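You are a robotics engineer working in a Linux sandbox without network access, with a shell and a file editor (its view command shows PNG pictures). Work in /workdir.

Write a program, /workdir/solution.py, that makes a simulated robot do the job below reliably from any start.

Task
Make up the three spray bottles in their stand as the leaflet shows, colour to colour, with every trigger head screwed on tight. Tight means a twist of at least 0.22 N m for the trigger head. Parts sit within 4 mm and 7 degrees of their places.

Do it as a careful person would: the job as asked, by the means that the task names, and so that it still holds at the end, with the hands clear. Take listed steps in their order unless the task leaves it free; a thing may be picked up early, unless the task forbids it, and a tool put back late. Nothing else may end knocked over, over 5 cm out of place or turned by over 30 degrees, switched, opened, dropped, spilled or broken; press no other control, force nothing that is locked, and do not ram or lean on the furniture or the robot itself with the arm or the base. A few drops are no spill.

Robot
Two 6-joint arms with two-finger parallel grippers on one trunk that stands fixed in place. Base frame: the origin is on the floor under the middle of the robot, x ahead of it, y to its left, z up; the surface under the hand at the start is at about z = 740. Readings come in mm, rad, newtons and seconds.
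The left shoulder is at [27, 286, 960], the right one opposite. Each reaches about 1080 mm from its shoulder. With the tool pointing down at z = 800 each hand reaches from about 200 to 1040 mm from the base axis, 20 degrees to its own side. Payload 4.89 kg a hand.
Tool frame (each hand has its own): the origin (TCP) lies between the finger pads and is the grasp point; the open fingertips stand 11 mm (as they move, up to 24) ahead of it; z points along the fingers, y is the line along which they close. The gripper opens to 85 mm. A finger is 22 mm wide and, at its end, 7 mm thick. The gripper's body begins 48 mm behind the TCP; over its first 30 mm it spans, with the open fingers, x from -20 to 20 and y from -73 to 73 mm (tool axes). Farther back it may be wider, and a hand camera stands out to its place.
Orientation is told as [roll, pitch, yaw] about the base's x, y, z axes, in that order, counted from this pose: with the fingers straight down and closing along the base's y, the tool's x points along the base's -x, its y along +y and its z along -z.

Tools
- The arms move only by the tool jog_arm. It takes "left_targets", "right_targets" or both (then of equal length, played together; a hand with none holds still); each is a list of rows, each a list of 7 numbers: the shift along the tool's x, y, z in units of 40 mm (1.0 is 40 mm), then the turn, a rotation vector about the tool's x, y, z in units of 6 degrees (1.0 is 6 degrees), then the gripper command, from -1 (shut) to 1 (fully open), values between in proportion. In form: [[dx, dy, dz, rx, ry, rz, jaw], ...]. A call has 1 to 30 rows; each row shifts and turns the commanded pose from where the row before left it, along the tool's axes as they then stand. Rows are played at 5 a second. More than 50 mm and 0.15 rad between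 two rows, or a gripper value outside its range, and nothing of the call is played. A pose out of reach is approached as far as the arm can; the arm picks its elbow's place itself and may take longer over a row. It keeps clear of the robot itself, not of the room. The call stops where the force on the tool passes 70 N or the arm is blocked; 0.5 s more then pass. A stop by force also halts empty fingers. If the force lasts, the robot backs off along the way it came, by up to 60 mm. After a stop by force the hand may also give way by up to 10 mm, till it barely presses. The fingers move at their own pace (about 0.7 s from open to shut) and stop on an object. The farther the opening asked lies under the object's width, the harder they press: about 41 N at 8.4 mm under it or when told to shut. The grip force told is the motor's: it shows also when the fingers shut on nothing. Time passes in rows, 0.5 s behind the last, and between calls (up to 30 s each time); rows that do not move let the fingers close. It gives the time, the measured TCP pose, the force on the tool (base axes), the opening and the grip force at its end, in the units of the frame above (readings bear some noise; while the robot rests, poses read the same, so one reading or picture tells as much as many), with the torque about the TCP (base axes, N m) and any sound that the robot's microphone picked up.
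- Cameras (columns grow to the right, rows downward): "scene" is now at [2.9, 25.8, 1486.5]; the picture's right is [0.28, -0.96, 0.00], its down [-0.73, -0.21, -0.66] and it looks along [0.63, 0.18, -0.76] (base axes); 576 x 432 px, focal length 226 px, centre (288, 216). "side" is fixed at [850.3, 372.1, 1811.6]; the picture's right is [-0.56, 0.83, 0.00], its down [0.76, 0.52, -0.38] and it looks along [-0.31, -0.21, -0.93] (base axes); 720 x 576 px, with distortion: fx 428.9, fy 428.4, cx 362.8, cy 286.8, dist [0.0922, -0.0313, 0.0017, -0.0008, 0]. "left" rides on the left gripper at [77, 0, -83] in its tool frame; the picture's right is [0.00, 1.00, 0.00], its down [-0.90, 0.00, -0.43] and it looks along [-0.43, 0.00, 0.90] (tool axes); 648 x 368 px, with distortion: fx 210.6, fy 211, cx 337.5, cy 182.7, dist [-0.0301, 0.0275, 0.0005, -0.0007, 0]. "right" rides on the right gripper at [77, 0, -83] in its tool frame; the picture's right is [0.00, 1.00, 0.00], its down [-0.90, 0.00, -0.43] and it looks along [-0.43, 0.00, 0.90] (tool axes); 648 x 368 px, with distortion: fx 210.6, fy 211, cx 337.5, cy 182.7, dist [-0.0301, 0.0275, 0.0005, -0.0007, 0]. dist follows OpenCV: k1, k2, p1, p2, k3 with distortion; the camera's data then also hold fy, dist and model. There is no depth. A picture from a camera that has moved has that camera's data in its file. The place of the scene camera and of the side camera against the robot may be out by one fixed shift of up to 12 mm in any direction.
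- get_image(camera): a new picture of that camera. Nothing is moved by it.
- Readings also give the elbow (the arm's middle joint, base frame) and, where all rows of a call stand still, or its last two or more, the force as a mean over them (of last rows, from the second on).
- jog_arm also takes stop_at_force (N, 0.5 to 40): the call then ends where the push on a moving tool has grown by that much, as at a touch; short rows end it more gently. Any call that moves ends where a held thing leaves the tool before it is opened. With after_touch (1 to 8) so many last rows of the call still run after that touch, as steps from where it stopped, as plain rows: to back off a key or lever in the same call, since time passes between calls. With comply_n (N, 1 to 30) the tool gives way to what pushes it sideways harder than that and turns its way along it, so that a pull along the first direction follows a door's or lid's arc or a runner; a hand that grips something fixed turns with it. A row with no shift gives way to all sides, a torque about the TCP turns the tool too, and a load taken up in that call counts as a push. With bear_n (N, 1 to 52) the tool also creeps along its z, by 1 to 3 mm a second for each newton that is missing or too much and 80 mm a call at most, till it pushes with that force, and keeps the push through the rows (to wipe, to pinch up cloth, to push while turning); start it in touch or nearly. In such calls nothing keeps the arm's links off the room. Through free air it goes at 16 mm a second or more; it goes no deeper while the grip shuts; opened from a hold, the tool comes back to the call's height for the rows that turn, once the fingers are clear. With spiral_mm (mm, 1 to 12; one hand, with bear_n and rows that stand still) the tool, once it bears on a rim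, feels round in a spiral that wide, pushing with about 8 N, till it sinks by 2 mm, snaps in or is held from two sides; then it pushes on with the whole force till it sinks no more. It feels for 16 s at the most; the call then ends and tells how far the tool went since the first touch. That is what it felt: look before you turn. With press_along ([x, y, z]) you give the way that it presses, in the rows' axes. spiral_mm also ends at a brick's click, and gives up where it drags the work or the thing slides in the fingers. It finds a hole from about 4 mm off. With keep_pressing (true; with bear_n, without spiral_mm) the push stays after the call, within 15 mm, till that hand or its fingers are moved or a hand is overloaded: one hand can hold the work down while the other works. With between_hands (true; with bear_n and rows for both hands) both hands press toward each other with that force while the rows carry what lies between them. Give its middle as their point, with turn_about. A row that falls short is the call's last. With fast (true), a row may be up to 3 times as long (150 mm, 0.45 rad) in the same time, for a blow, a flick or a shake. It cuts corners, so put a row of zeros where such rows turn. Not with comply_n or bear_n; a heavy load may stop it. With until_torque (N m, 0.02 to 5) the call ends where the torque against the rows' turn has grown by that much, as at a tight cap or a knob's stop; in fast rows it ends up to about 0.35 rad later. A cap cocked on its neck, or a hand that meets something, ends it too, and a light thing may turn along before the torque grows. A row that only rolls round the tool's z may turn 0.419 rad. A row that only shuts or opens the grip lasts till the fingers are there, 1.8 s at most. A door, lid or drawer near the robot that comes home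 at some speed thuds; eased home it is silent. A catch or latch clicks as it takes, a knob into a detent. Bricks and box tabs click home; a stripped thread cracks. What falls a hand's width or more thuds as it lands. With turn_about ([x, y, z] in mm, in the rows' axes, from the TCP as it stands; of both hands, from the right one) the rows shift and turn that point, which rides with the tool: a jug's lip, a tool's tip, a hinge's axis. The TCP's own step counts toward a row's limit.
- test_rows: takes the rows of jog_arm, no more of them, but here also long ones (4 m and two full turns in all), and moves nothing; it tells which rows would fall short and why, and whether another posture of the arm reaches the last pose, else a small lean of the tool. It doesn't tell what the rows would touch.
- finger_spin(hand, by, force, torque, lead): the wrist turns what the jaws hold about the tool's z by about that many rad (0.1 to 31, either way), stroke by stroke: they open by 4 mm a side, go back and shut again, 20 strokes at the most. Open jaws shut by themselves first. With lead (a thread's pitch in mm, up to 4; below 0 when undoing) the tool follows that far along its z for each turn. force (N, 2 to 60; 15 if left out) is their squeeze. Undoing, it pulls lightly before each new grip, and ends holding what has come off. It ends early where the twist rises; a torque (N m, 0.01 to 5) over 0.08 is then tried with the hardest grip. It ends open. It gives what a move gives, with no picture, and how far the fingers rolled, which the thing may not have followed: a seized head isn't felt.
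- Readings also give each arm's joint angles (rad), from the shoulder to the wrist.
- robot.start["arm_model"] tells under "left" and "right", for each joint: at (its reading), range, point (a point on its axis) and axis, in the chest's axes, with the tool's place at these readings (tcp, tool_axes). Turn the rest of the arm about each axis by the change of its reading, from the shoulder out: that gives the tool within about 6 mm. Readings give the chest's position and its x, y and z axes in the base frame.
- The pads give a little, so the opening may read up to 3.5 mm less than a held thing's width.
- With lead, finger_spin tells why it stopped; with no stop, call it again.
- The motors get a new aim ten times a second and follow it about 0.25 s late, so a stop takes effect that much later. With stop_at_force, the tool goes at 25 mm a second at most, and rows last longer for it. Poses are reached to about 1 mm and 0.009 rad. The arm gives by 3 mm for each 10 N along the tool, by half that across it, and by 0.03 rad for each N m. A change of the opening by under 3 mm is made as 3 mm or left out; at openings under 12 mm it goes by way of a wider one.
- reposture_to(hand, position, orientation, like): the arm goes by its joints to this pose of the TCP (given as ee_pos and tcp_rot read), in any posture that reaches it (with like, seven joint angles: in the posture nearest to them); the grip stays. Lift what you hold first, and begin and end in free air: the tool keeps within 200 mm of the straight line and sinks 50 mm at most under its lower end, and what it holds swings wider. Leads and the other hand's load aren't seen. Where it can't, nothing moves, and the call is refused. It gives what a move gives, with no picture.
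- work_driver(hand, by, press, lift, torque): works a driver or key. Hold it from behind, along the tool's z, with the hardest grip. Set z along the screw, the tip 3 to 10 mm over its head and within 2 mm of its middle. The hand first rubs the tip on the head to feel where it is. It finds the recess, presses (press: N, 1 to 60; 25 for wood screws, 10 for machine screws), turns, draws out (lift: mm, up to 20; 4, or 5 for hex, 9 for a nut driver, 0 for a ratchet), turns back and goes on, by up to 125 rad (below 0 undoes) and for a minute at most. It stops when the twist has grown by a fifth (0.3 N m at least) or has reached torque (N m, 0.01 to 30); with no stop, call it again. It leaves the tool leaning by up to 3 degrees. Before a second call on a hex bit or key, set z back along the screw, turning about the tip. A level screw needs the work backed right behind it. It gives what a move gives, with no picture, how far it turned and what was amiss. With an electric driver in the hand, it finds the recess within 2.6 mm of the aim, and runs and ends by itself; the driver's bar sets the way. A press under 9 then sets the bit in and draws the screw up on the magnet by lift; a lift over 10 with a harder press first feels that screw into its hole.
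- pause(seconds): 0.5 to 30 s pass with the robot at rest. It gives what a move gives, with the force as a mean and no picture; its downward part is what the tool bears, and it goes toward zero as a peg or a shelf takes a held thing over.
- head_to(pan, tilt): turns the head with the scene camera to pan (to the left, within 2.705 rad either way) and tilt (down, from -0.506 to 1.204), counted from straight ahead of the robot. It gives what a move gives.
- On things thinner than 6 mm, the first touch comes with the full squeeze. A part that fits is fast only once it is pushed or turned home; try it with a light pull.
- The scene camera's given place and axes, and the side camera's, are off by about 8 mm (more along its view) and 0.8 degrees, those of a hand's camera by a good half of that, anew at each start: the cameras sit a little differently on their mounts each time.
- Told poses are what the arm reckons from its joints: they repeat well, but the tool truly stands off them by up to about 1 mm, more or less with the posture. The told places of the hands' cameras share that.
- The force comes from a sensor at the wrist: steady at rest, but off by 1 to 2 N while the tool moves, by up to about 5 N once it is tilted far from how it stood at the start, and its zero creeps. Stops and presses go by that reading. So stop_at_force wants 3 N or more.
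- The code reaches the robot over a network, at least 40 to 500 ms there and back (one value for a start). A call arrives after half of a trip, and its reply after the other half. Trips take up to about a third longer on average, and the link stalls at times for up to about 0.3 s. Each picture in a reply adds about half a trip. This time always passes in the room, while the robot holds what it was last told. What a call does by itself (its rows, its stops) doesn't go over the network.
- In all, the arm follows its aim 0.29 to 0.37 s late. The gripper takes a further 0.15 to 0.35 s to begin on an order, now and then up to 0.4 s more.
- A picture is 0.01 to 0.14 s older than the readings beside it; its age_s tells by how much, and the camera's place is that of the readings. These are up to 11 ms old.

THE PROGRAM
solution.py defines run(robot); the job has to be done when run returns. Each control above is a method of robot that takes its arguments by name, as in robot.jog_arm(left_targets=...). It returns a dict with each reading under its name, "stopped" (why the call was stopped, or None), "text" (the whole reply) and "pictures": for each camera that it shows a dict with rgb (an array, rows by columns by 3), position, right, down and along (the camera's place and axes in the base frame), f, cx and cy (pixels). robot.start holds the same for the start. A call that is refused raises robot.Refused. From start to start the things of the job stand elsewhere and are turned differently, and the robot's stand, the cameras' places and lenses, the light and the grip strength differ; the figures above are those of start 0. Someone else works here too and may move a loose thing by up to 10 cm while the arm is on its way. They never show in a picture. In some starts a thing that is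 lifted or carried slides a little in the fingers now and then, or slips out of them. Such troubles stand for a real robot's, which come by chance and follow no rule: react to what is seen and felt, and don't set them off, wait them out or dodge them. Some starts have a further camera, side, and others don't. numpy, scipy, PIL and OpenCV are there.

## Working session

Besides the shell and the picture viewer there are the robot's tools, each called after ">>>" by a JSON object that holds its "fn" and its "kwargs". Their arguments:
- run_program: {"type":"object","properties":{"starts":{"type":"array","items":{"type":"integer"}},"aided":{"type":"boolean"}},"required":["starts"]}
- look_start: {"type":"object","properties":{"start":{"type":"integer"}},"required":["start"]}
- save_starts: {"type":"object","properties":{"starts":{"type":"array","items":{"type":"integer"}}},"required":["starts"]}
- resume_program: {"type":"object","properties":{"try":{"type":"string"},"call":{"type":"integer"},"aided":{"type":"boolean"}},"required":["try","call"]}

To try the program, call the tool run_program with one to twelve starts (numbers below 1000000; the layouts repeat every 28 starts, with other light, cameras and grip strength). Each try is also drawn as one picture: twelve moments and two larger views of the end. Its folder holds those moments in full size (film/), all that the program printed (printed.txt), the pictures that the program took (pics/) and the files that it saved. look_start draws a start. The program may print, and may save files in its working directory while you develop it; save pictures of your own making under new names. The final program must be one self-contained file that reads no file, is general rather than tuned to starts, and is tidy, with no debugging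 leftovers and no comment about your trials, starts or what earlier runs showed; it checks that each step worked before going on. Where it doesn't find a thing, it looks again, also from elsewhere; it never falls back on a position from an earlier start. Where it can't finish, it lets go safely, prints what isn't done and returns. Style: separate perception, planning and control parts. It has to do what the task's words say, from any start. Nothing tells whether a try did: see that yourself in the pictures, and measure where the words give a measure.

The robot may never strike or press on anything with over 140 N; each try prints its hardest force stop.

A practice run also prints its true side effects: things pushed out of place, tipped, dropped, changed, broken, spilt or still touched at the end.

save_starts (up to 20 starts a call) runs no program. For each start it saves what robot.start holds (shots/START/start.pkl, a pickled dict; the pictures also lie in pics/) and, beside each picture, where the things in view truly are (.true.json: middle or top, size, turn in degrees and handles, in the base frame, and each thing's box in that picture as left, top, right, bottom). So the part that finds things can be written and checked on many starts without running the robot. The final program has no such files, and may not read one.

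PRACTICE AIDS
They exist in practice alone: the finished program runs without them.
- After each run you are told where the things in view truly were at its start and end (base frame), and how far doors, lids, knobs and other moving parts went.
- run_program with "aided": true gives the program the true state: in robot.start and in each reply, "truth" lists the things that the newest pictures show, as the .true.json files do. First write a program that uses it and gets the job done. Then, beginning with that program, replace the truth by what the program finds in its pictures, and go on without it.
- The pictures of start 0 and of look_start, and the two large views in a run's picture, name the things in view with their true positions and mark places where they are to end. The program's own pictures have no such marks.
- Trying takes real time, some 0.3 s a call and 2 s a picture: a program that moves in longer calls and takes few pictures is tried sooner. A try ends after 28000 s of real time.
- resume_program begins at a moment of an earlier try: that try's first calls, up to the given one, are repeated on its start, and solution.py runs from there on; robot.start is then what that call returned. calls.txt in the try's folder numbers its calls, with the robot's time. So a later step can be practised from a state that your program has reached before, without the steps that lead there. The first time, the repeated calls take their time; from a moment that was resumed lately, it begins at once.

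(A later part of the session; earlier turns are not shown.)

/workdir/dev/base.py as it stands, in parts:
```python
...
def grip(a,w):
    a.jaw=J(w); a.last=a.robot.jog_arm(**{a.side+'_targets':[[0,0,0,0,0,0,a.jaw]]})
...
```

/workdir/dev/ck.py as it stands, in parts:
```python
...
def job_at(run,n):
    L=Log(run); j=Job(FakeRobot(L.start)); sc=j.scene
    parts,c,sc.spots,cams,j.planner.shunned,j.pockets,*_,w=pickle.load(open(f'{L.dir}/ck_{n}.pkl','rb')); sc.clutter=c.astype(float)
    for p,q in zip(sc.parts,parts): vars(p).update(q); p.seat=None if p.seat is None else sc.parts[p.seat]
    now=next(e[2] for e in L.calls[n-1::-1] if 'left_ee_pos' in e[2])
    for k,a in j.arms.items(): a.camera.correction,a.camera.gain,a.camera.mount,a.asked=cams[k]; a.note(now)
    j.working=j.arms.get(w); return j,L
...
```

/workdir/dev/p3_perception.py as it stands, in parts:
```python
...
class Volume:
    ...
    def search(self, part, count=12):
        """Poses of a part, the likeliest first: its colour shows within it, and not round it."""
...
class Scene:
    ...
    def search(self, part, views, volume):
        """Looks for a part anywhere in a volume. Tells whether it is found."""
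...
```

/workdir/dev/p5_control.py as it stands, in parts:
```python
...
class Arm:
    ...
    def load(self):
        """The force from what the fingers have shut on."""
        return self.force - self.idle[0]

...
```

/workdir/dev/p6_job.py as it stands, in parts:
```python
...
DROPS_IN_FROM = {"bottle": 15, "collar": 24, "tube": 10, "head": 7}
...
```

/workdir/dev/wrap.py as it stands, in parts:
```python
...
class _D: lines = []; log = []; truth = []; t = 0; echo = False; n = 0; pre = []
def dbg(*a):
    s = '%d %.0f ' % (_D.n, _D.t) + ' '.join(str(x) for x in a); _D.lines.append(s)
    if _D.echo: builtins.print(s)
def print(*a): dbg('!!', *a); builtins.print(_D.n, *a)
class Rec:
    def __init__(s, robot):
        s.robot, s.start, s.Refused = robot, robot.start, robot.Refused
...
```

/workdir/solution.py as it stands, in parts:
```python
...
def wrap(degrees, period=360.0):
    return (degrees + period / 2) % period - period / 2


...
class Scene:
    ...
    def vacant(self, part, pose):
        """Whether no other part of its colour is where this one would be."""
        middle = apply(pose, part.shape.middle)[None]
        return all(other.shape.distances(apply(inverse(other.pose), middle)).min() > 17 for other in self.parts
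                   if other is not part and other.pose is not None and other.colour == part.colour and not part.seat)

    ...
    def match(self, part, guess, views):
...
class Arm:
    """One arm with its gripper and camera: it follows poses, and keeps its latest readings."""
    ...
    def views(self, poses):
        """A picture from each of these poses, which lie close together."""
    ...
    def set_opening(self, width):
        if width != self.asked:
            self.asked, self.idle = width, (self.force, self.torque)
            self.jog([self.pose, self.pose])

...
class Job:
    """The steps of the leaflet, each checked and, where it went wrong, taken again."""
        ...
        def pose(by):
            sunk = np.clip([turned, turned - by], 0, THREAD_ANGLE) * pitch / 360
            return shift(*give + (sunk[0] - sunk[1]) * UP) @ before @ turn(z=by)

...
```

View /workdir/dev/m.png

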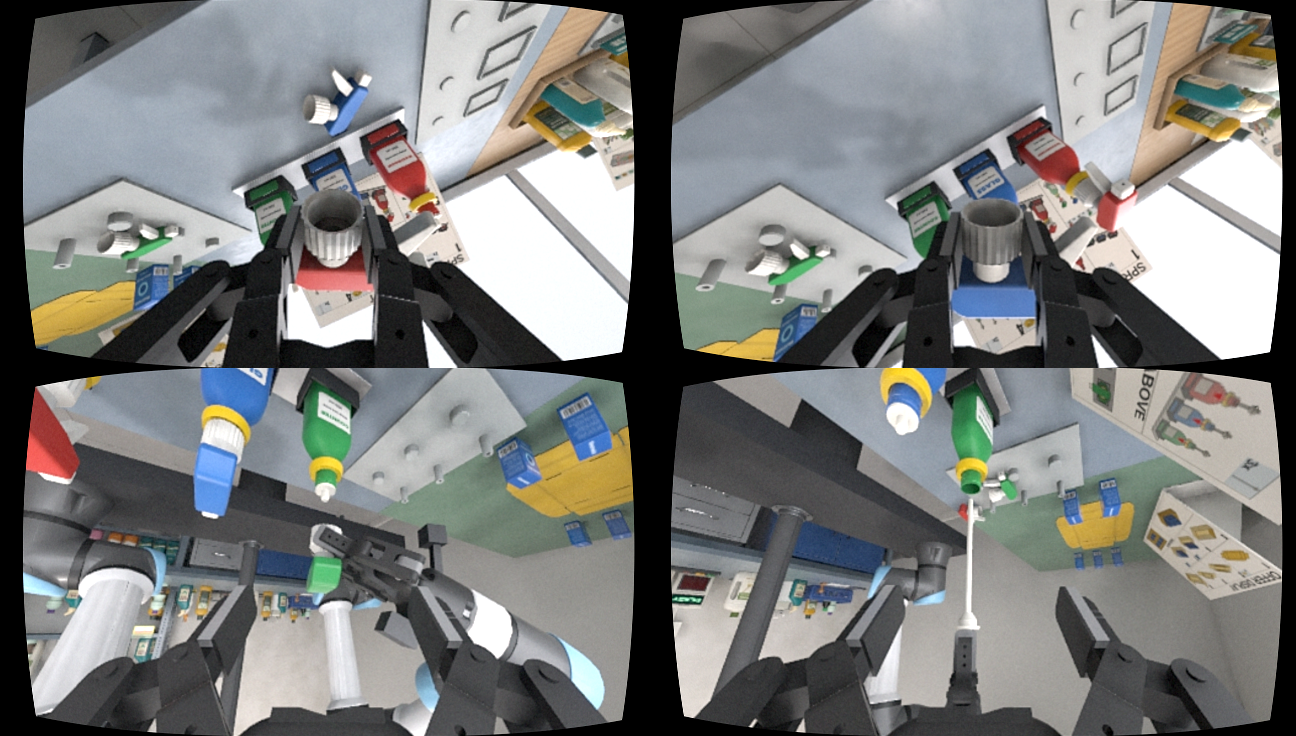

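```bash
cd /workdir
cat > dev/sm2.py <<'E'
import sys,re,glob,pickle,numpy as np
for d in sorted(glob.glob('/workdir/runs/%s*'%sys.argv[1])):
    L=open(d+'/dbg.txt').read().split('\n'); o=[]; tz=0; anew=0
    for l in L:
        m=re.search(r'twist .* Tz (\S+)',l)
        if m: tz=max(tz,float(m.group(1)))
        anew+='ANEW' in l
        if 'SCREWED' in l: o.append('%.2f/%s/a%d'%(tz,l.split()[6],anew)); tz=anew=0
    log=pickle.load(open(d+'/log.pkl','rb')); F=max((np.linalg.norm(e[2][s+'_ft_force']),n) for n,e in enumerate(log) if isinstance(e[2],dict) and 'left_ft_force' in e[2] for s in('left','right'))
    heard=[(l.split()[0],l.split('] Tz')[-1][-40:]) for l in L if "thud" in l or 'crack' in l]
    print(d[-7:],' '.join(o),'held',sum(' held ' in l for l in L),'put',sum(' put ' in l for l in L),'sitsF',sum('sits False' in l for l in L),'seatF',sum(' False ' in l and ' seat ' in l for l in L),'Fmax %.0f@%d'%F,heard)
E
python dev/sm2.py 035; python dev/sm2.py 032; grep -B7 -A3 '!! ' runs/035_start65/dbg.txt | cut -c1-170 | head -24; grep -B3 -A9 '!! tube' runs/035_start61/dbg.txt | cut -c1-150
```

```text
start60 0.41/740.2/a1 0.37/739.3/a1 0.49/744.1/a1 held 14 put 13 sitsF 0 seatF 0 Fmax 6@761 []
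start61 0.40/741.0/a0 0.38/740.6/a3 0.36/738.7/a1 held 13 put 11 sitsF 0 seatF 0 Fmax 5@547 [('389', 'and): the held thing left the tool; thud')]
start62 0.37/739.7/a1 0.45/741.2/a1 0.36/738.7/a1 held 12 put 12 sitsF 0 seatF 0 Fmax 6@282 []
start64 0.37/739.7/a1 0.39/739.5/a1 0.38/740.6/a1 held 14 put 14 sitsF 0 seatF 0 Fmax 6@832 []
start65 0.36/738.9/a1 0.36/740.1/a0 0.40/740.1/a1 held 13 put 13 sitsF 0 seatF 0 Fmax 5@708 []
start67 0.36/739.4/a1 0.39/739.8/a1 0.41/740.3/a1 held 16 put 14 sitsF 0 seatF 3 Fmax 6@742 []
start68 0.36/739.1/a1 0.38/740.5/a1 0.38/739.5/a1 held 13 put 13 sitsF 0 seatF 0 Fmax 4@731 []
start78 0.36/739.5/a1 0.37/740.4/a1 0.40/740.9/a1 held 14 put 14 sitsF 0 seatF 0 Fmax 5@149 []
start33 0.38/739.9/a0 0.37/740.6/a2 held 12 put 12 sitsF 0 seatF 0 Fmax 6@715 []
start38 0.36/739.7/a1 0.38/739.6/a1 0.37/739.3/a1 held 13 put 13 sitsF 0 seatF 0 Fmax 6@627 []
start46 0.40/740.6/a1 0.36/739.1/a1 0.40/739.8/a1 held 14 put 13 sitsF 0 seatF 0 Fmax 6@340 [('280', 'nd): the held thing left the tool;  thud')]
start47 0.41/740.2/a1 0.38/739.6/a1 0.43/740.3/a1 held 12 put 12 sitsF 0 seatF 0 Fmax 5@775 []
start48 0.43/740.3/a1 0.37/740.1/a1 0.39/739.9/a1 held 14 put 14 sitsF 0 seatF 1 Fmax 7@832 []
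start49 0.42/741.4/a3 0.37/739.8/a1 held 14 put 12 sitsF 0 seatF 0 Fmax 5@365 [('243', 'and): the held thing left the tool; thud')]
start51  held 28 put 17 sitsF 0 seatF 10 Fmax 12@723 []
start52 0.38/739.9/a1 0.41/740.3/a1 0.49/741.4/a1 held 13 put 13 sitsF 0 seatF 1 Fmax 6@582 []
201 243  still True 0.83 0.75 [663.2 674.1 761.9] y149 t90 err [-0.8  0.1 -0.1] (y146 t90)
204 247  still True 0.74 0.74 [663.2 674.1 762. ] y149 t90 err [-0.8  0.1 -0. ] (y146 t90)
210 260  held 0.55 0.62 (19 fits) d [0.1 0.1 0.1] [-0. -0. -0.] [736.7 174.6 881.2] y-20 t0 err [-1.3  0.6  0.2] (y-20 t0)
212 266   jog l 22 {'stop_at_force': 5.0} [740.7, 183.8, 830.1] yaw -109.9 F [2.3, -0.3, -0.5] Tz -0.35 o 62.8 stopped in row 18 (left hand): the force on the tool change
212 266  put o 62.8 rel target [-0.1  1.  -0.2]
214 268 CK green bottle
222 277 close green bottle False 0.70 0.70 (50 fits) [737.9 175.9 825.8] y-20 t0 err [ 0.9 -0.1 -0.2] (y-20 t0)
222 277 !! green bottle: it isn't where it was; trying again
222 277 FIND green bottle [738. 176. 826.]
229 281 take_in missing ['green bottle'] 23790
237 291 CK green bottle
--
329 436  sits True 0.73 [642.9 273.5 897.5] y16 t0 err [ 0.9  0.5 -1.5] (y-179 t0)
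329 436 CK collar
337 442 close collar True 0.84 0.81 [653.  432.7 750.1] y1 t0 err [-1.   0.7 -2.9] (y8 t0)
338 442 PICK collar left g0 L0 cost 0.2 -> green bottle 
343 453  still True 0.81 0.76 0.75 [652.8 432.8 751.9] y-0 t0 err [-1.2  0.8 -1.1] (y8 t0)
346 458  still True 0.88 0.77 0.77 [652.7 432.7 752.2] y-2 t0 err [-1.3  0.7 -0.8] (y8 t0)
348 463   jog l 14 {'stop_at_force': 5.0} [652.8, 432.5, 775.2] yaw 148.5 F [-0.3, 0.0, 0.5] Tz 0.0 o 58.5 stopped in row 14 (left hand): the force on the tool changed 
349 464 !! collar: the hand met something; trying again
349 464 CK collar
357 470 close collar True 0.85 0.81 [652.4 432.9 749.1] y1 t0 err [-1.6  0.9 -3.9] (y8 t0)
358 470 PICK collar left g0 L0 cost 0.2 -> green bottle 
--
385 651  frame 0.56 [ 1.5 -0.7  0.4] sight [ 0.48  0.81 -0.33] y [ 0.57  0.82 -0.  ]
385 651  held 0.36 0.36 (22 fits) d [-0.2 -0.   0. ] [ 0.  -0.4 -0. ] [ 508.1  218.7 1024.9] y40 t0 err [-1.9  0.7  4.9] (y-50 t0)
389 665   jog l 25 {'stop_at_force': 5.0} [507.4, 222.0, 1081.3] yaw -34.9 F [0.3, 0.0, -0.2] Tz 0.02 o 3.2 stopped in row 14 (left hand): the held th
391 668 !! tube: it slipped out of the fingers; trying again
391 668 FIND tube [508. 222. 980.]
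399 675  sits True 0.67 [507.4 222.1 852.7] y85 t0 err [-0.6  1.1 -1.3] (y-49 t0)
399 675 CK tube
407 686 close tube True 0.65 [ 532.4 -188.1  833.4] y0 t0 err [-0.6 -0.1 -1.6] (y-89 t0)
408 686 PICK tube left g0 L0 cost 0.7 -> red bottle 
413 700  still True 0.52 0.60 [ 532.7 -187.9  834.6] y0 t0 err [-0.3  0.1 -0.4] (y-89 t0)
416 707  still True 0.48 0.55 [ 533.1 -187.8  834.9] y0 t1 err [ 0.1  0.2 -0.1] (y-89 t0)
425 724  seat red bottle True 0.56 [511.9 336.9 838.3] y89 t0 err [-1.1  1.9 -0.7] (y-92 t0)
432 735  frame 0.61 [ 1.1 -0.3  0.4] sight [ 0.39  0.88 -0.27] y [-0.54 -0.84 -0.  ]
```

```bash
cd /workdir/dev; cat > inject.py <<'E'
# ---- dev only: drops parts at random to exercise the recovery
_lift, _travel = Job.lift, Job.travel
def _ilift(s, move):
    _lift(s, move)
    if not hasattr(_D, 'rng'): _D.rng = np.random.default_rng(int(_D.log[0][2]['pictures']['left']['rgb'].sum()) + _D.n); _D.dropped = set()
    _D.drop = id(move.part) not in _D.dropped and _D.rng.random() < {'bottle': 0.3, 'collar': 0.3, 'tube': 0.35, 'head': 0.45}[move.part.kind]
_follow = Arm.follow
def _ifollow(a, path, **o):
    held = _D.job.held
    if getattr(_D, 'drop', False) and held and held.arm is a and len(path) > 3:
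        _D.drop = False; _D.dropped.add(id(held.part)); k = 1 + int(_D.rng.random() ** 2 * len(path))
        _follow(a, path[:k], **o); asked = a.asked; a.set_opening(min(held.grip.width + 14, 85)); a.set_opening(asked)
        dbg('INJECT', held.part.name, a.pose[:3, 3].round()); return False
    return _follow(a, path, **o)
Job.lift, Arm.follow = _ilift, _ifollow
E
cat > build.sh <<'E'
#!/bin/sh
# ./build.sh -> clean solution ; ./build.sh dev -> with recording wrapper ; ./build.sh dev drop -> also random drops
cd /workdir/dev; cat p[0-9]_*.py > ../solution.py; [ "$1" = dev ] && cat wrap.py >> ../solution.py; [ "$2" = drop ] && cat inject.py >> ../solution.py
python -m py_compile ../solution.py && wc -l ../solution.py; rm -rf ../__pycache__
E
cat p[0-9]_*.py > bak/v035.py
python - <<'E'
s=open('wrap.py').read()
s=s.replace("def print(*a): dbg('!!', *a); builtins.print(_D.n, *a)","def print(*a):\n    dbg('!!', *a)\n    if 'trying again' not in str(a[0]): builtins.print(_D.n, *a)")
open('wrap.py','w').write(s)
E
./build.sh dev drop; cat > q1.py <<'E'
from ck import *
j,L=job_at('035_start65',214); sc=j.scene; p=sc.bottles['green']; V=L.views(216,222)
q,m=sc.match(p,p.pose,V); print(pz(p.shape,p.pose),pz(p.shape,q),m,sc.vacant(p,q))
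E
python q1.py
```

```text
2124 ../solution.py
[737.9 175.9 825.8] yaw -20.0 tilt 0.1 [735.8 176.7 814.5] yaw -20.2 tilt 0.0 0.6967813050983199 True
```

>>> {"fn": "run_program", "kwargs": {"starts": [56,57,58,59,63,66,69,70], "aided": true}}

```text
start 56: the program ran to its end; ended at 2236 s after 1153 calls; force stops 0; side effects: spray head1 on the floor; picture: runs/036_start56/film.png
truly, at the start (base frame, mm): bottle stand middle [604.0, 227.0, 763.0], turned -91.0 degrees; washroom refill bottle middle [535.0, 555.0, 834.0], turned -90.0 degrees; warning collar middle [428.0, 620.0, 751.0], turned 154.0 degrees; dip tube middle [475.0, -194.0, 835.0], turned -90.0 degrees; glass refill bottle middle [796.0, 571.0, 826.0], turned 160.0 degrees; warning collar middle [369.0, 234.0, 745.0], turned -174.0 degrees; dip tube middle [571.0, -194.0, 835.0], turned -90.0 degrees; counter refill bottle middle [446.0, 251.0, 826.0], turned 86.0 degrees; warning collar middle [355.0, 353.0, 745.0], turned 157.0 degrees; dip tube middle [666.0, -195.0, 835.0], turned -90.0 degrees; trigger head middle [646.0, -136.0, 765.0], turned -99.0 degrees; trigger head middle [439.0, 121.0, 757.0], turned 55.0 degrees; trigger head middle [541.0, -97.0, 782.0], turned 125.0 degrees; cistern block box middle [660.0, -285.0, 781.0], turned -86.0 degrees; trigger board middle [571.0, -134.0, 764.0], turned -90.0 degrees; cistern block box middle [750.0, -280.0, 781.0], turned -96.0 degrees
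truly, at the end (base frame, mm): bottle stand middle [604.0, 227.0, 763.0], turned -91.0 degrees; washroom refill bottle middle [606.0, 343.0, 839.0], turned -92.0 degrees; warning collar middle [604.0, 227.0, 899.0], turned 89.0 degrees; dip tube middle [601.0, 111.0, 854.0], turned -60.0 degrees; glass refill bottle middle [604.0, 227.0, 839.0], turned 90.0 degrees; warning collar middle [607.0, 343.0, 899.0], turned -156.0 degrees; dip tube middle [604.0, 226.0, 854.0], turned -61.0 degrees; counter refill bottle middle [602.0, 112.0, 839.0], turned 88.0 degrees; warning collar middle [602.0, 112.0, 899.0], turned 122.0 degrees; dip tube middle [606.0, 343.0, 854.0], turned 97.0 degrees; trigger head middle [590.0, 343.0, 940.0], turned -91.0 degrees; trigger head middle [107.0, 279.0, 17.0], turned -106.0 degrees; trigger head middle [585.0, 112.0, 940.0], turned -90.0 degrees; bleach ticket middle [586.0, 822.0, 771.0], turned -90.0 degrees
truly, parts that move: yellow display tray left front ear turns from 90 (shut) to 0 (open) degrees: 0 at the start, 0 to 0 on the way, 0 at the end; yellow display tray left inner wall turns from 90 (shut) to 0 (open) degrees: 0 at the start, 0 to 0 on the way, 0 at the end; yellow display tray front wall turns from 90 (shut) to 0 (open) degrees: 0 at the start, 0 to 0 on the way, 0 at the end; yellow display tray right front ear turns from 90 (shut) to 0 (open) degrees: 0 at the start, 0 to 0 on the way, 0 at the end
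1151 Giving up: the blue head is nowhere to be seen
1153 Not done: blue head
calls 1153 robot s 2236 real s 3140

start 57: the program ran to its end; ended at 1785 s after 1084 calls; force stops 0; side effects: none; picture: runs/036_start57/film.png
truly, at the start (base frame, mm): bottle stand middle [522.0, 159.0, 763.0], turned -89.0 degrees; washroom refill bottle middle [485.0, 505.0, 834.0], turned -90.0 degrees; warning collar middle [523.0, 582.0, 745.0], turned 128.0 degrees; dip tube middle [357.0, -233.0, 835.0], turned -86.0 degrees; glass refill bottle middle [417.0, 205.0, 826.0], turned 141.0 degrees; warning collar middle [439.0, 600.0, 745.0], turned -95.0 degrees; dip tube middle [452.0, -226.0, 835.0], turned -86.0 degrees; counter refill bottle middle [386.0, 285.0, 826.0], turned 7.0 degrees; warning collar middle [643.0, 554.0, 751.0], turned -137.0 degrees; dip tube middle [546.0, -220.0, 835.0], turned -86.0 degrees; trigger head middle [638.0, -134.0, 757.0], turned 89.0 degrees; trigger head middle [330.0, 57.0, 757.0], turned -140.0 degrees; trigger head middle [445.0, -120.0, 782.0], turned -176.0 degrees; cistern block box middle [610.0, -335.0, 781.0], turned -86.0 degrees; spray leaflet middle [800.0, 203.0, 873.0], turned -85.0 degrees; cistern block box middle [700.0, -330.0, 781.0], turned -96.0 degrees
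truly, at the end (base frame, mm): bottle stand middle [522.0, 159.0, 763.0], turned -89.0 degrees; washroom refill bottle middle [520.0, 273.0, 839.0], turned -90.0 degrees; warning collar middle [519.0, 273.0, 899.0], turned 92.0 degrees; dip tube middle [520.0, 273.0, 854.0], turned -110.0 degrees; glass refill bottle middle [523.0, 160.0, 839.0], turned 91.0 degrees; warning collar middle [523.0, 159.0, 899.0], turned 89.0 degrees; dip tube middle [522.0, 160.0, 854.0], turned -88.0 degrees; counter refill bottle middle [524.0, 43.0, 839.0], turned -88.0 degrees; warning collar middle [524.0, 43.0, 899.0], turned 146.0 degrees; dip tube middle [524.0, 43.0, 854.0], turned -46.0 degrees; trigger head middle [503.0, 273.0, 940.0], turned -88.0 degrees; trigger head middle [507.0, 159.0, 940.0], turned -89.0 degrees; trigger head middle [508.0, 44.0, 940.0], turned -91.0 degrees; bleach ticket middle [536.0, 772.0, 771.0], turned -90.0 degrees; bathroom cleaner ticket middle [536.0, 868.0, 771.0], turned -90.0 degrees; toilet cleaner ticket middle [584.0, 772.0, 771.0], turned -90.0 degrees
truly, parts that move: yellow display tray left inner wall turns from 90 (shut) to 0 (open) degrees: 0 at the start, 0 to 0 on the way, 0 at the end; yellow display tray left front ear turns from 90 (shut) to 0 (open) degrees: 0 at the start, 0 to 0 on the way, 0 at the end; yellow display tray front wall turns from 90 (shut) to 0 (open) degrees: 0 at the start, 0 to 0 on the way, 0 at the end
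1084 All three bottles are made up.
calls 1084 robot s 1784 real s 2769

start 58: the program ran to its end; ended at 2023 s after 1065 calls; force stops 0; side effects: none; picture: runs/036_start58/film.png
truly, at the start (base frame, mm): bottle stand middle [448.0, 60.0, 763.0], turned -92.0 degrees; washroom refill bottle middle [435.0, 405.0, 834.0], turned -90.0 degrees; warning collar middle [255.0, 171.0, 745.0], turned 74.0 degrees; dip tube middle [322.0, -315.0, 835.0], turned -86.0 degrees; glass refill bottle middle [564.0, 263.0, 834.0], turned -89.0 degrees; warning collar middle [331.0, 135.0, 745.0], turned 170.0 degrees; dip tube middle [417.0, -307.0, 835.0], turned -86.0 degrees; counter refill bottle middle [390.0, 633.0, 762.0], turned -162.0 degrees; warning collar middle [332.0, 201.0, 745.0], turned 168.0 degrees; dip tube middle [511.0, -300.0, 835.0], turned -86.0 degrees; trigger head middle [583.0, -337.0, 762.0], turned -83.0 degrees; trigger head middle [240.0, -249.0, 760.0], turned -176.0 degrees; trigger head middle [451.0, -223.0, 782.0], turned 3.0 degrees; spray leaflet middle [746.0, 49.0, 873.0], turned -102.0 degrees; cistern block box middle [560.0, -435.0, 781.0], turned -86.0 degrees; cistern block box middle [650.0, -430.0, 781.0], turned -96.0 degrees
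truly, at the end (base frame, mm): bottle stand middle [448.0, 60.0, 763.0], turned -92.0 degrees; washroom refill bottle middle [450.0, 174.0, 839.0], turned -93.0 degrees; warning collar middle [445.0, -55.0, 899.0], turned 37.0 degrees; dip tube middle [450.0, 174.0, 854.0], turned -42.0 degrees; glass refill bottle middle [447.0, 60.0, 839.0], turned -92.0 degrees; warning collar middle [447.0, 60.0, 899.0], turned -138.0 degrees; dip tube middle [447.0, 60.0, 854.0], turned -61.0 degrees; counter refill bottle middle [445.0, -54.0, 839.0], turned 91.0 degrees; warning collar middle [452.0, 175.0, 899.0], turned 147.0 degrees; dip tube middle [445.0, -54.0, 854.0], turned -63.0 degrees; trigger head middle [434.0, 175.0, 940.0], turned -91.0 degrees; trigger head middle [431.0, 60.0, 940.0], turned -92.0 degrees; trigger head middle [428.0, -55.0, 940.0], turned -87.0 degrees; bathroom cleaner ticket middle [486.0, 768.0, 771.0], turned -90.0 degrees; bleach ticket middle [486.0, 672.0, 771.0], turned -90.0 degrees; small bathroom cleaner bottle middle [616.0, 778.0, 829.0], turned 96.0 degrees
truly, parts that move: yellow display tray left front ear turns from 90 (shut) to 0 (open) degrees: 0 at the start, 0 to 0 on the way, 0 at the end; yellow display tray front wall turns from 90 (shut) to 0 (open) degrees: 0 at the start, 0 to 0 on the way, 0 at the end
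1065 All three bottles are made up.
calls 1065 robot s 2023 real s 3017

start 59: the program ran to its end; ended at 2063 s after 1135 calls; force stops 0; side effects: none; picture: runs/036_start59/film.png
truly, at the start (base frame, mm): bottle stand middle [540.0, 154.0, 763.0], turned -90.0 degrees; washroom refill bottle middle [485.0, 505.0, 834.0], turned -90.0 degrees; warning collar middle [442.0, 314.0, 745.0], turned -135.0 degrees; dip tube middle [381.0, -236.0, 835.0], turned -87.0 degrees; glass refill bottle middle [695.0, 586.0, 826.0], turned -176.0 degrees; warning collar middle [407.0, 174.0, 745.0], turned -94.0 degrees; dip tube middle [476.0, -231.0, 835.0], turned -87.0 degrees; counter refill bottle middle [300.0, 264.0, 826.0], turned -27.0 degrees; warning collar middle [551.0, 369.0, 753.0], turned 150.0 degrees; dip tube middle [571.0, -227.0, 835.0], turned -87.0 degrees; trigger head middle [644.0, -140.0, 757.0], turned 41.0 degrees; trigger head middle [307.0, -230.0, 759.0], turned -177.0 degrees; trigger head middle [484.0, -160.0, 782.0], turned -75.0 degrees; cistern block box middle [610.0, -335.0, 781.0], turned -86.0 degrees; cistern block box middle [700.0, -330.0, 781.0], turned -96.0 degrees; yellow display tray left inner wall middle [655.0, -431.0, 741.0], turned to 0.0 degrees (shut 90.0, open 0.0)
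truly, at the end (base frame, mm): bottle stand middle [540.0, 154.0, 763.0], turned -90.0 degrees; washroom refill bottle middle [541.0, 270.0, 839.0], turned -92.0 degrees; warning collar middle [541.0, 155.0, 899.0], turned -146.0 degrees; dip tube middle [540.0, 38.0, 854.0], turned -71.0 degrees; glass refill bottle middle [540.0, 155.0, 839.0], turned 89.0 degrees; warning collar middle [539.0, 38.0, 899.0], turned -114.0 degrees; dip tube middle [541.0, 270.0, 854.0], turned 23.0 degrees; counter refill bottle middle [539.0, 39.0, 839.0], turned -91.0 degrees; warning collar middle [541.0, 270.0, 899.0], turned 146.0 degrees; dip tube middle [540.0, 155.0, 854.0], turned -46.0 degrees; trigger head middle [525.0, 270.0, 940.0], turned -90.0 degrees; trigger head middle [523.0, 155.0, 940.0], turned -90.0 degrees; trigger head middle [523.0, 39.0, 940.0], turned -91.0 degrees; bleach ticket middle [536.0, 772.0, 771.0], turned -90.0 degrees; bathroom cleaner ticket middle [536.0, 868.0, 771.0], turned -90.0 degrees; toilet cleaner ticket middle [584.0, 772.0, 771.0], turned -90.0 degrees
truly, parts that move: yellow display tray left inner wall turns from 90 (shut) to 0 (open) degrees: 0 at the start, 0 to 0 on the way, 0 at the end; yellow display tray left front ear turns from 90 (shut) to 0 (open) degrees: 0 at the start, 0 to 0 on the way, 0 at the end; yellow display tray front wall turns from 90 (shut) to 0 (open) degrees: 0 at the start, 0 to 0 on the way, 0 at the end; yellow display tray right front ear turns from 90 (shut) to 0 (open) degrees: 0 at the start, 0 to 0 on the way, 0 at the end
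1135 All three bottles are made up.
calls 1135 robot s 2062 real s 3068

start 63: the program ran to its end; ended at 1770 s after 1041 calls; force stops 0; side effects: none; picture: runs/036_start63/film.png
truly, at the start (base frame, mm): bottle stand middle [484.0, 70.0, 763.0], turned -91.0 degrees; washroom refill bottle middle [470.0, 396.0, 834.0], turned -90.0 degrees; warning collar middle [376.0, 81.0, 745.0], turned -28.0 degrees; dip tube middle [377.0, -303.0, 835.0], turned -87.0 degrees; glass refill bottle middle [710.0, 421.0, 762.0], turned -83.0 degrees; warning collar middle [373.0, 162.0, 745.0], turned -42.0 degrees; dip tube middle [473.0, -297.0, 835.0], turned -87.0 degrees; counter refill bottle middle [418.0, 294.0, 834.0], turned 138.0 degrees; warning collar middle [394.0, 484.0, 745.0], turned -159.0 degrees; dip tube middle [567.0, -291.0, 835.0], turned -87.0 degrees; trigger head middle [369.0, -387.0, 757.0], turned -103.0 degrees; trigger head middle [286.0, -173.0, 760.0], turned -148.0 degrees; trigger head middle [466.0, -191.0, 782.0], turned -177.0 degrees; cistern block box middle [610.0, -435.0, 781.0], turned -86.0 degrees; cistern block box middle [700.0, -430.0, 781.0], turned -96.0 degrees; spray leaflet middle [775.0, 23.0, 873.0], turned -79.0 degrees
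truly, at the end (base frame, mm): bottle stand middle [484.0, 70.0, 763.0], turned -91.0 degrees; washroom refill bottle middle [484.0, 184.0, 839.0], turned -91.0 degrees; warning collar middle [482.0, -45.0, 899.0], turned 72.0 degrees; dip tube middle [484.0, 183.0, 854.0], turned -36.0 degrees; glass refill bottle middle [483.0, 70.0, 839.0], turned -91.0 degrees; warning collar middle [484.0, 71.0, 899.0], turned -50.0 degrees; dip tube middle [483.0, 70.0, 854.0], turned -41.0 degrees; counter refill bottle middle [483.0, -45.0, 839.0], turned 88.0 degrees; warning collar middle [485.0, 185.0, 899.0], turned 144.0 degrees; dip tube middle [482.0, -45.0, 854.0], turned -58.0 degrees; trigger head middle [468.0, 184.0, 940.0], turned -89.0 degrees; trigger head middle [467.0, 71.0, 940.0], turned -91.0 degrees; trigger head middle [466.0, -45.0, 940.0], turned -90.0 degrees; bathroom cleaner ticket middle [536.0, 768.0, 771.0], turned -90.0 degrees; bleach ticket middle [536.0, 672.0, 771.0], turned -90.0 degrees; floor cleaner ticket middle [584.0, 768.0, 771.0], turned -90.0 degrees
truly, parts that move: yellow display tray left inner wall turns from 90 (shut) to 0 (open) degrees: 0 at the start, 0 to 0 on the way, 0 at the end; yellow display tray front wall turns from 90 (shut) to 0 (open) degrees: 0 at the start, 0 to 0 on the way, 0 at the end; yellow display tray left front ear turns from 90 (shut) to 0 (open) degrees: 0 at the start, 0 to 0 on the way, 0 at the end
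1041 All three bottles are made up.
calls 1041 robot s 1770 real s 2835

start 66: the program ran to its end; ended at 1942 s after 1185 calls; force stops 0; side effects: none; picture: runs/036_start66/film.png
truly, at the start (base frame, mm): bottle stand middle [590.0, 151.0, 763.0], turned -99.0 degrees; washroom refill bottle middle [584.0, 429.0, 834.0], turned -166.0 degrees; warning collar middle [466.0, 253.0, 745.0], turned -140.0 degrees; dip tube middle [415.0, -213.0, 835.0], turned -91.0 degrees; glass refill bottle middle [816.0, 429.0, 772.0], turned -97.0 degrees; warning collar middle [352.0, 352.0, 745.0], turned 47.0 degrees; dip tube middle [510.0, -214.0, 835.0], turned -91.0 degrees; counter refill bottle middle [474.0, 606.0, 826.0], turned -48.0 degrees; warning collar middle [469.0, 351.0, 751.0], turned 51.0 degrees; dip tube middle [605.0, -215.0, 835.0], turned -91.0 degrees; trigger head middle [421.0, 126.0, 757.0], turned 48.0 degrees; trigger head middle [360.0, -114.0, 762.0], turned 176.0 degrees; trigger head middle [522.0, -110.0, 782.0], turned -86.0 degrees; cistern block box middle [660.0, -335.0, 781.0], turned -86.0 degrees; spray leaflet middle [844.0, 148.0, 873.0], turned -86.0 degrees; cistern block box middle [750.0, -330.0, 781.0], turned -96.0 degrees
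truly, at the end (base frame, mm): bottle stand middle [590.0, 151.0, 763.0], turned -99.0 degrees; washroom refill bottle middle [607.0, 265.0, 839.0], turned -100.0 degrees; warning collar middle [590.0, 150.0, 899.0], turned -61.0 degrees; dip tube middle [573.0, 36.0, 854.0], turned -67.0 degrees; glass refill bottle middle [589.0, 151.0, 839.0], turned -100.0 degrees; warning collar middle [573.0, 37.0, 899.0], turned 18.0 degrees; dip tube middle [589.0, 151.0, 854.0], turned -107.0 degrees; counter refill bottle middle [573.0, 37.0, 839.0], turned -100.0 degrees; warning collar middle [606.0, 264.0, 899.0], turned 51.0 degrees; dip tube middle [606.0, 265.0, 854.0], turned 45.0 degrees; trigger head middle [591.0, 267.0, 940.0], turned -99.0 degrees; trigger head middle [573.0, 153.0, 940.0], turned -98.0 degrees; trigger head middle [556.0, 39.0, 940.0], turned -98.0 degrees; bleach ticket middle [586.0, 772.0, 771.0], turned -90.0 degrees; bathroom cleaner ticket middle [586.0, 868.0, 771.0], turned -90.0 degrees
truly, parts that move: yellow display tray left front ear turns from 90 (shut) to 0 (open) degrees: 0 at the start, 0 to 0 on the way, 0 at the end; yellow display tray left inner wall turns from 90 (shut) to 0 (open) degrees: 0 at the start, 0 to 0 on the way, 0 at the end; yellow display tray front wall turns from 90 (shut) to 0 (open) degrees: 0 at the start, 0 to 0 on the way, 0 at the end; yellow display tray right front ear turns from 90 (shut) to 0 (open) degrees: 0 at the start, 0 to 0 on the way, 0 at the end
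1185 All three bottles are made up.
calls 1185 robot s 1942 real s 3091

start 69: the program ran to its end; ended at 1825 s after 1043 calls; force stops 0; side effects: none; picture: runs/036_start69/film.png
truly, at the start (base frame, mm): bottle stand middle [448.0, 158.0, 763.0], turned -89.0 degrees; washroom refill bottle middle [422.0, 505.0, 834.0], turned -84.0 degrees; warning collar middle [325.0, 34.0, 745.0], turned 113.0 degrees; dip tube middle [335.0, -211.0, 835.0], turned -87.0 degrees; glass refill bottle middle [627.0, 520.0, 826.0], turned 78.0 degrees; warning collar middle [552.0, 352.0, 750.0], turned -32.0 degrees; dip tube middle [430.0, -205.0, 835.0], turned -87.0 degrees; counter refill bottle middle [310.0, 224.0, 826.0], turned 117.0 degrees; warning collar middle [313.0, 566.0, 750.0], turned 156.0 degrees; dip tube middle [525.0, -200.0, 835.0], turned -87.0 degrees; trigger head middle [351.0, -293.0, 757.0], turned 93.0 degrees; trigger head middle [272.0, -125.0, 762.0], turned 28.0 degrees; trigger head middle [424.0, -99.0, 782.0], turned -177.0 degrees; cistern block box middle [650.0, -330.0, 781.0], turned -96.0 degrees; cistern block box middle [560.0, -335.0, 781.0], turned -86.0 degrees; spray leaflet middle [744.0, 148.0, 873.0], turned -81.0 degrees
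truly, at the end (base frame, mm): bottle stand middle [448.0, 158.0, 763.0], turned -90.0 degrees; washroom refill bottle middle [447.0, 273.0, 839.0], turned -90.0 degrees; warning collar middle [448.0, 158.0, 899.0], turned 155.0 degrees; dip tube middle [447.0, 274.0, 854.0], turned -39.0 degrees; glass refill bottle middle [447.0, 158.0, 839.0], turned 90.0 degrees; warning collar middle [447.0, 274.0, 899.0], turned -29.0 degrees; dip tube middle [448.0, 43.0, 854.0], turned -60.0 degrees; counter refill bottle middle [449.0, 44.0, 839.0], turned 91.0 degrees; warning collar middle [448.0, 43.0, 899.0], turned 65.0 degrees; dip tube middle [448.0, 157.0, 854.0], turned -56.0 degrees; trigger head middle [431.0, 273.0, 940.0], turned -89.0 degrees; trigger head middle [431.0, 157.0, 940.0], turned -89.0 degrees; trigger head middle [432.0, 44.0, 940.0], turned -90.0 degrees; bleach ticket middle [486.0, 772.0, 771.0], turned -90.0 degrees; bathroom cleaner ticket middle [486.0, 868.0, 771.0], turned -90.0 degrees; small floor cleaner bottle middle [616.0, 790.0, 829.0], turned -100.0 degrees
truly, parts that move: yellow display tray left inner wall turns from 90 (shut) to 0 (open) degrees: 0 at the start, 0 to 0 on the way, 0 at the end; yellow display tray left front ear turns from 90 (shut) to 0 (open) degrees: 0 at the start, 0 to 0 on the way, 0 at the end; yellow display tray front wall turns from 90 (shut) to 0 (open) degrees: 0 at the start, 0 to 0 on the way, 0 at the end; yellow display tray right front ear turns from 90 (shut) to 0 (open) degrees: 0 at the start, 0 to 0 on the way, 0 at the end
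1043 All three bottles are made up.
calls 1043 robot s 1825 real s 2856

start 70: the program ran to its end; ended at 1692 s after 951 calls; force stops 0; side effects: none; picture: runs/036_start70/film.png
truly, at the start (base frame, mm): bottle stand middle [601.0, 51.0, 763.0], turned -91.0 degrees; washroom refill bottle middle [535.0, 405.0, 834.0], turned -90.0 degrees; warning collar middle [419.0, 178.0, 745.0], turned 141.0 degrees; dip tube middle [400.0, -319.0, 835.0], turned -90.0 degrees; glass refill bottle middle [577.0, 506.0, 826.0], turned -10.0 degrees; warning collar middle [386.0, 435.0, 753.0], turned -105.0 degrees; dip tube middle [495.0, -319.0, 835.0], turned -90.0 degrees; counter refill bottle middle [823.0, 459.0, 826.0], turned 105.0 degrees; warning collar middle [688.0, 311.0, 753.0], turned 80.0 degrees; dip tube middle [590.0, -319.0, 835.0], turned -90.0 degrees; trigger head middle [338.0, -127.0, 758.0], turned 95.0 degrees; trigger head middle [411.0, 25.0, 757.0], turned 48.0 degrees; trigger head middle [495.0, -212.0, 782.0], turned -180.0 degrees; cistern block box middle [660.0, -435.0, 781.0], turned -86.0 degrees; yellow display tray left front ear middle [611.0, -589.0, 741.0], turned to 0.0 degrees (shut 90.0, open 0.0); yellow display tray left inner wall middle [705.0, -530.0, 741.0], turned to 0.0 degrees (shut 90.0, open 0.0)
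truly, at the end (base frame, mm): bottle stand middle [601.0, 51.0, 763.0], turned -91.0 degrees; washroom refill bottle middle [602.0, 166.0, 839.0], turned -92.0 degrees; warning collar middle [600.0, 51.0, 899.0], turned 116.0 degrees; dip tube middle [602.0, 166.0, 854.0], turned -35.0 degrees; glass refill bottle middle [600.0, 51.0, 839.0], turned -91.0 degrees; warning collar middle [603.0, 166.0, 899.0], turned -94.0 degrees; dip tube middle [598.0, -64.0, 854.0], turned -67.0 degrees; counter refill bottle middle [598.0, -64.0, 839.0], turned 89.0 degrees; warning collar middle [599.0, -64.0, 899.0], turned -7.0 degrees; dip tube middle [600.0, 51.0, 854.0], turned -63.0 degrees; trigger head middle [585.0, 166.0, 940.0], turned -90.0 degrees; trigger head middle [584.0, 51.0, 940.0], turned -91.0 degrees; trigger head middle [582.0, -63.0, 940.0], turned -92.0 degrees; bathroom cleaner ticket middle [586.0, 768.0, 771.0], turned -90.0 degrees; bleach ticket middle [586.0, 672.0, 771.0], turned -90.0 degrees
truly, parts that move: yellow display tray left front ear turns from 90 (shut) to 0 (open) degrees: 0 at the start, 0 to 0 on the way, 0 at the end; yellow display tray left inner wall turns from 90 (shut) to 0 (open) degrees: 0 at the start, 0 to 0 on the way, 0 at the end
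951 All three bottles are made up.
calls 951 robot s 1692 real s 2659
```

```bash
cd /workdir; python dev/sm2.py 036 | cut -c1-110; for r in runs/036_*; do echo "== $r"; grep "INJECT\|!! " $r/dbg.txt | grep -v "slipped" | cut -d' ' -f1,3- | sed 's/; trying again//' | tr '\n' '|' | cut -c1-900; echo; done
```

```text
start56 0.39/740.3/a0 0.36/739.1/a1 held 12 put 13 sitsF 0 seatF 0 Fmax 6@979 [('216', ' -0.02 o 40.5  thud'),
start57 0.62/744.3/a1 0.39/739.8/a1 0.36/739.5/a1 held 14 put 14 sitsF 0 seatF 0 Fmax 5@299 [('430', ' 0.01 o 
start58 0.48/740.0/a0 0.38/739.2/a1 0.37/739.4/a1 held 17 put 16 sitsF 1 seatF 0 Fmax 5@1004 [('489', ' 0.0 o 
start59 0.42/740.2/a0 0.38/739.6/a1 0.38/739.6/a1 held 12 put 13 sitsF 0 seatF 1 Fmax 4@939 [('329', ' -0.03 o
start63 0.39/740.1/a0 0.40/740.2/a1 0.36/739.9/a1 held 14 put 13 sitsF 0 seatF 1 Fmax 5@1028 [('379', ' -0.01 
start66 0.37/739.4/a0 0.39/739.7/a1 0.38/739.3/a1 held 15 put 14 sitsF 1 seatF 1 Fmax 6@1174 [('284', ' 0.0 o 
start69 0.40/740.6/a1 0.36/739.3/a1 0.46/743.2/a1 held 13 put 13 sitsF 0 seatF 2 Fmax 7@866 [('220', ' 0.02 o 
start70 0.41/742.4/a1 0.36/738.5/a1 0.36/739.4/a1 held 12 put 12 sitsF 0 seatF 0 Fmax 10@366 [('241', ' -0.01 
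== runs/036_start56
145 INJECT red bottle [548. 528. 994.]|217 INJECT blue bottle [ 696.  259. 1062.]|388 INJECT collar [401. 243. 813.]|496 INJECT tube [ 592.   33. 1117.]|662 INJECT green head [587. -14. 954.]|965 INJECT blue head [ 344.  282. 1132.]|1151 !! Giving up: the blue head is nowhere to be seen|1153 !! Not done: blue head|

== runs/036_start57
184 INJECT blue bottle [418. 206. 977.]|324 INJECT collar [656. 521. 812.]|431 INJECT collar [453. 577. 965.]|584 INJECT tube [ 475. -197. 1006.]|634 INJECT tube [ 359. -234. 1028.]|1084 !! All three bottles are made up.|

== runs/036_start58
152 INJECT red bottle [438. 406. 983.]|490 INJECT collar [398. 196. 974.]|938 INJECT red head [ 537.  -35. 1030.]|1065 !! All three bottles are made up.|

== runs/036_start59
147 INJECT red bottle [503. 477. 962.]|330 INJECT collar [445. 315. 943.]|376 INJECT collar [558. 370. 840.]|481 INJECT tube [ 462. -163. 1067.]|532 INJECT tube [ 572. -228. 1029.]|615 INJECT tube [ 612.   71. 1116.]|873 INJECT blue head [458. -48. 970.]|1135 !! All three bottles are made up.|

== runs/036_start63
275 INJECT collar [462. 423. 854.]|380 INJECT collar [381.  86. 911.]|618 INJECT green head [ 490. -159.  964.]|787 INJECT red head [ 381. -349. 1043.]|1041 !! All three bottles are made up.|

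== runs/036_start66
146 INJECT red bottle [585. 430. 986.]|285 INJECT blue bottle [ 386.  266. 1020.]|358 INJECT collar [469. 256. 832.]|432 INJECT collar [483. 328. 893.]|576 INJECT tube [ 640.   26. 1137.]|626 INJECT tube [ 530. -188. 1010.]|752 !! tube: the hand met something|921 INJECT red head [495. 187. 977.]|1185 !! All three bottles are made up.|

== runs/036_start69
146 INJECT red bottle [467. 406. 976.]|221 INJECT blue bottle [ 498.  268. 1122.]|405 INJECT collar [563. 280. 838.]|651 INJECT green head [439. -86. 950.]|802 !! red head: it has been moved|1043 !! All three bottles are made up.|

== runs/036_start70
242 INJECT collar [706.  94. 938.]|341 !! collar: the hand met something|736 !! blue head: it has been moved|768 INJECT blue head [577.  52. 987.]|951 !! All three bottles are made up.|
```

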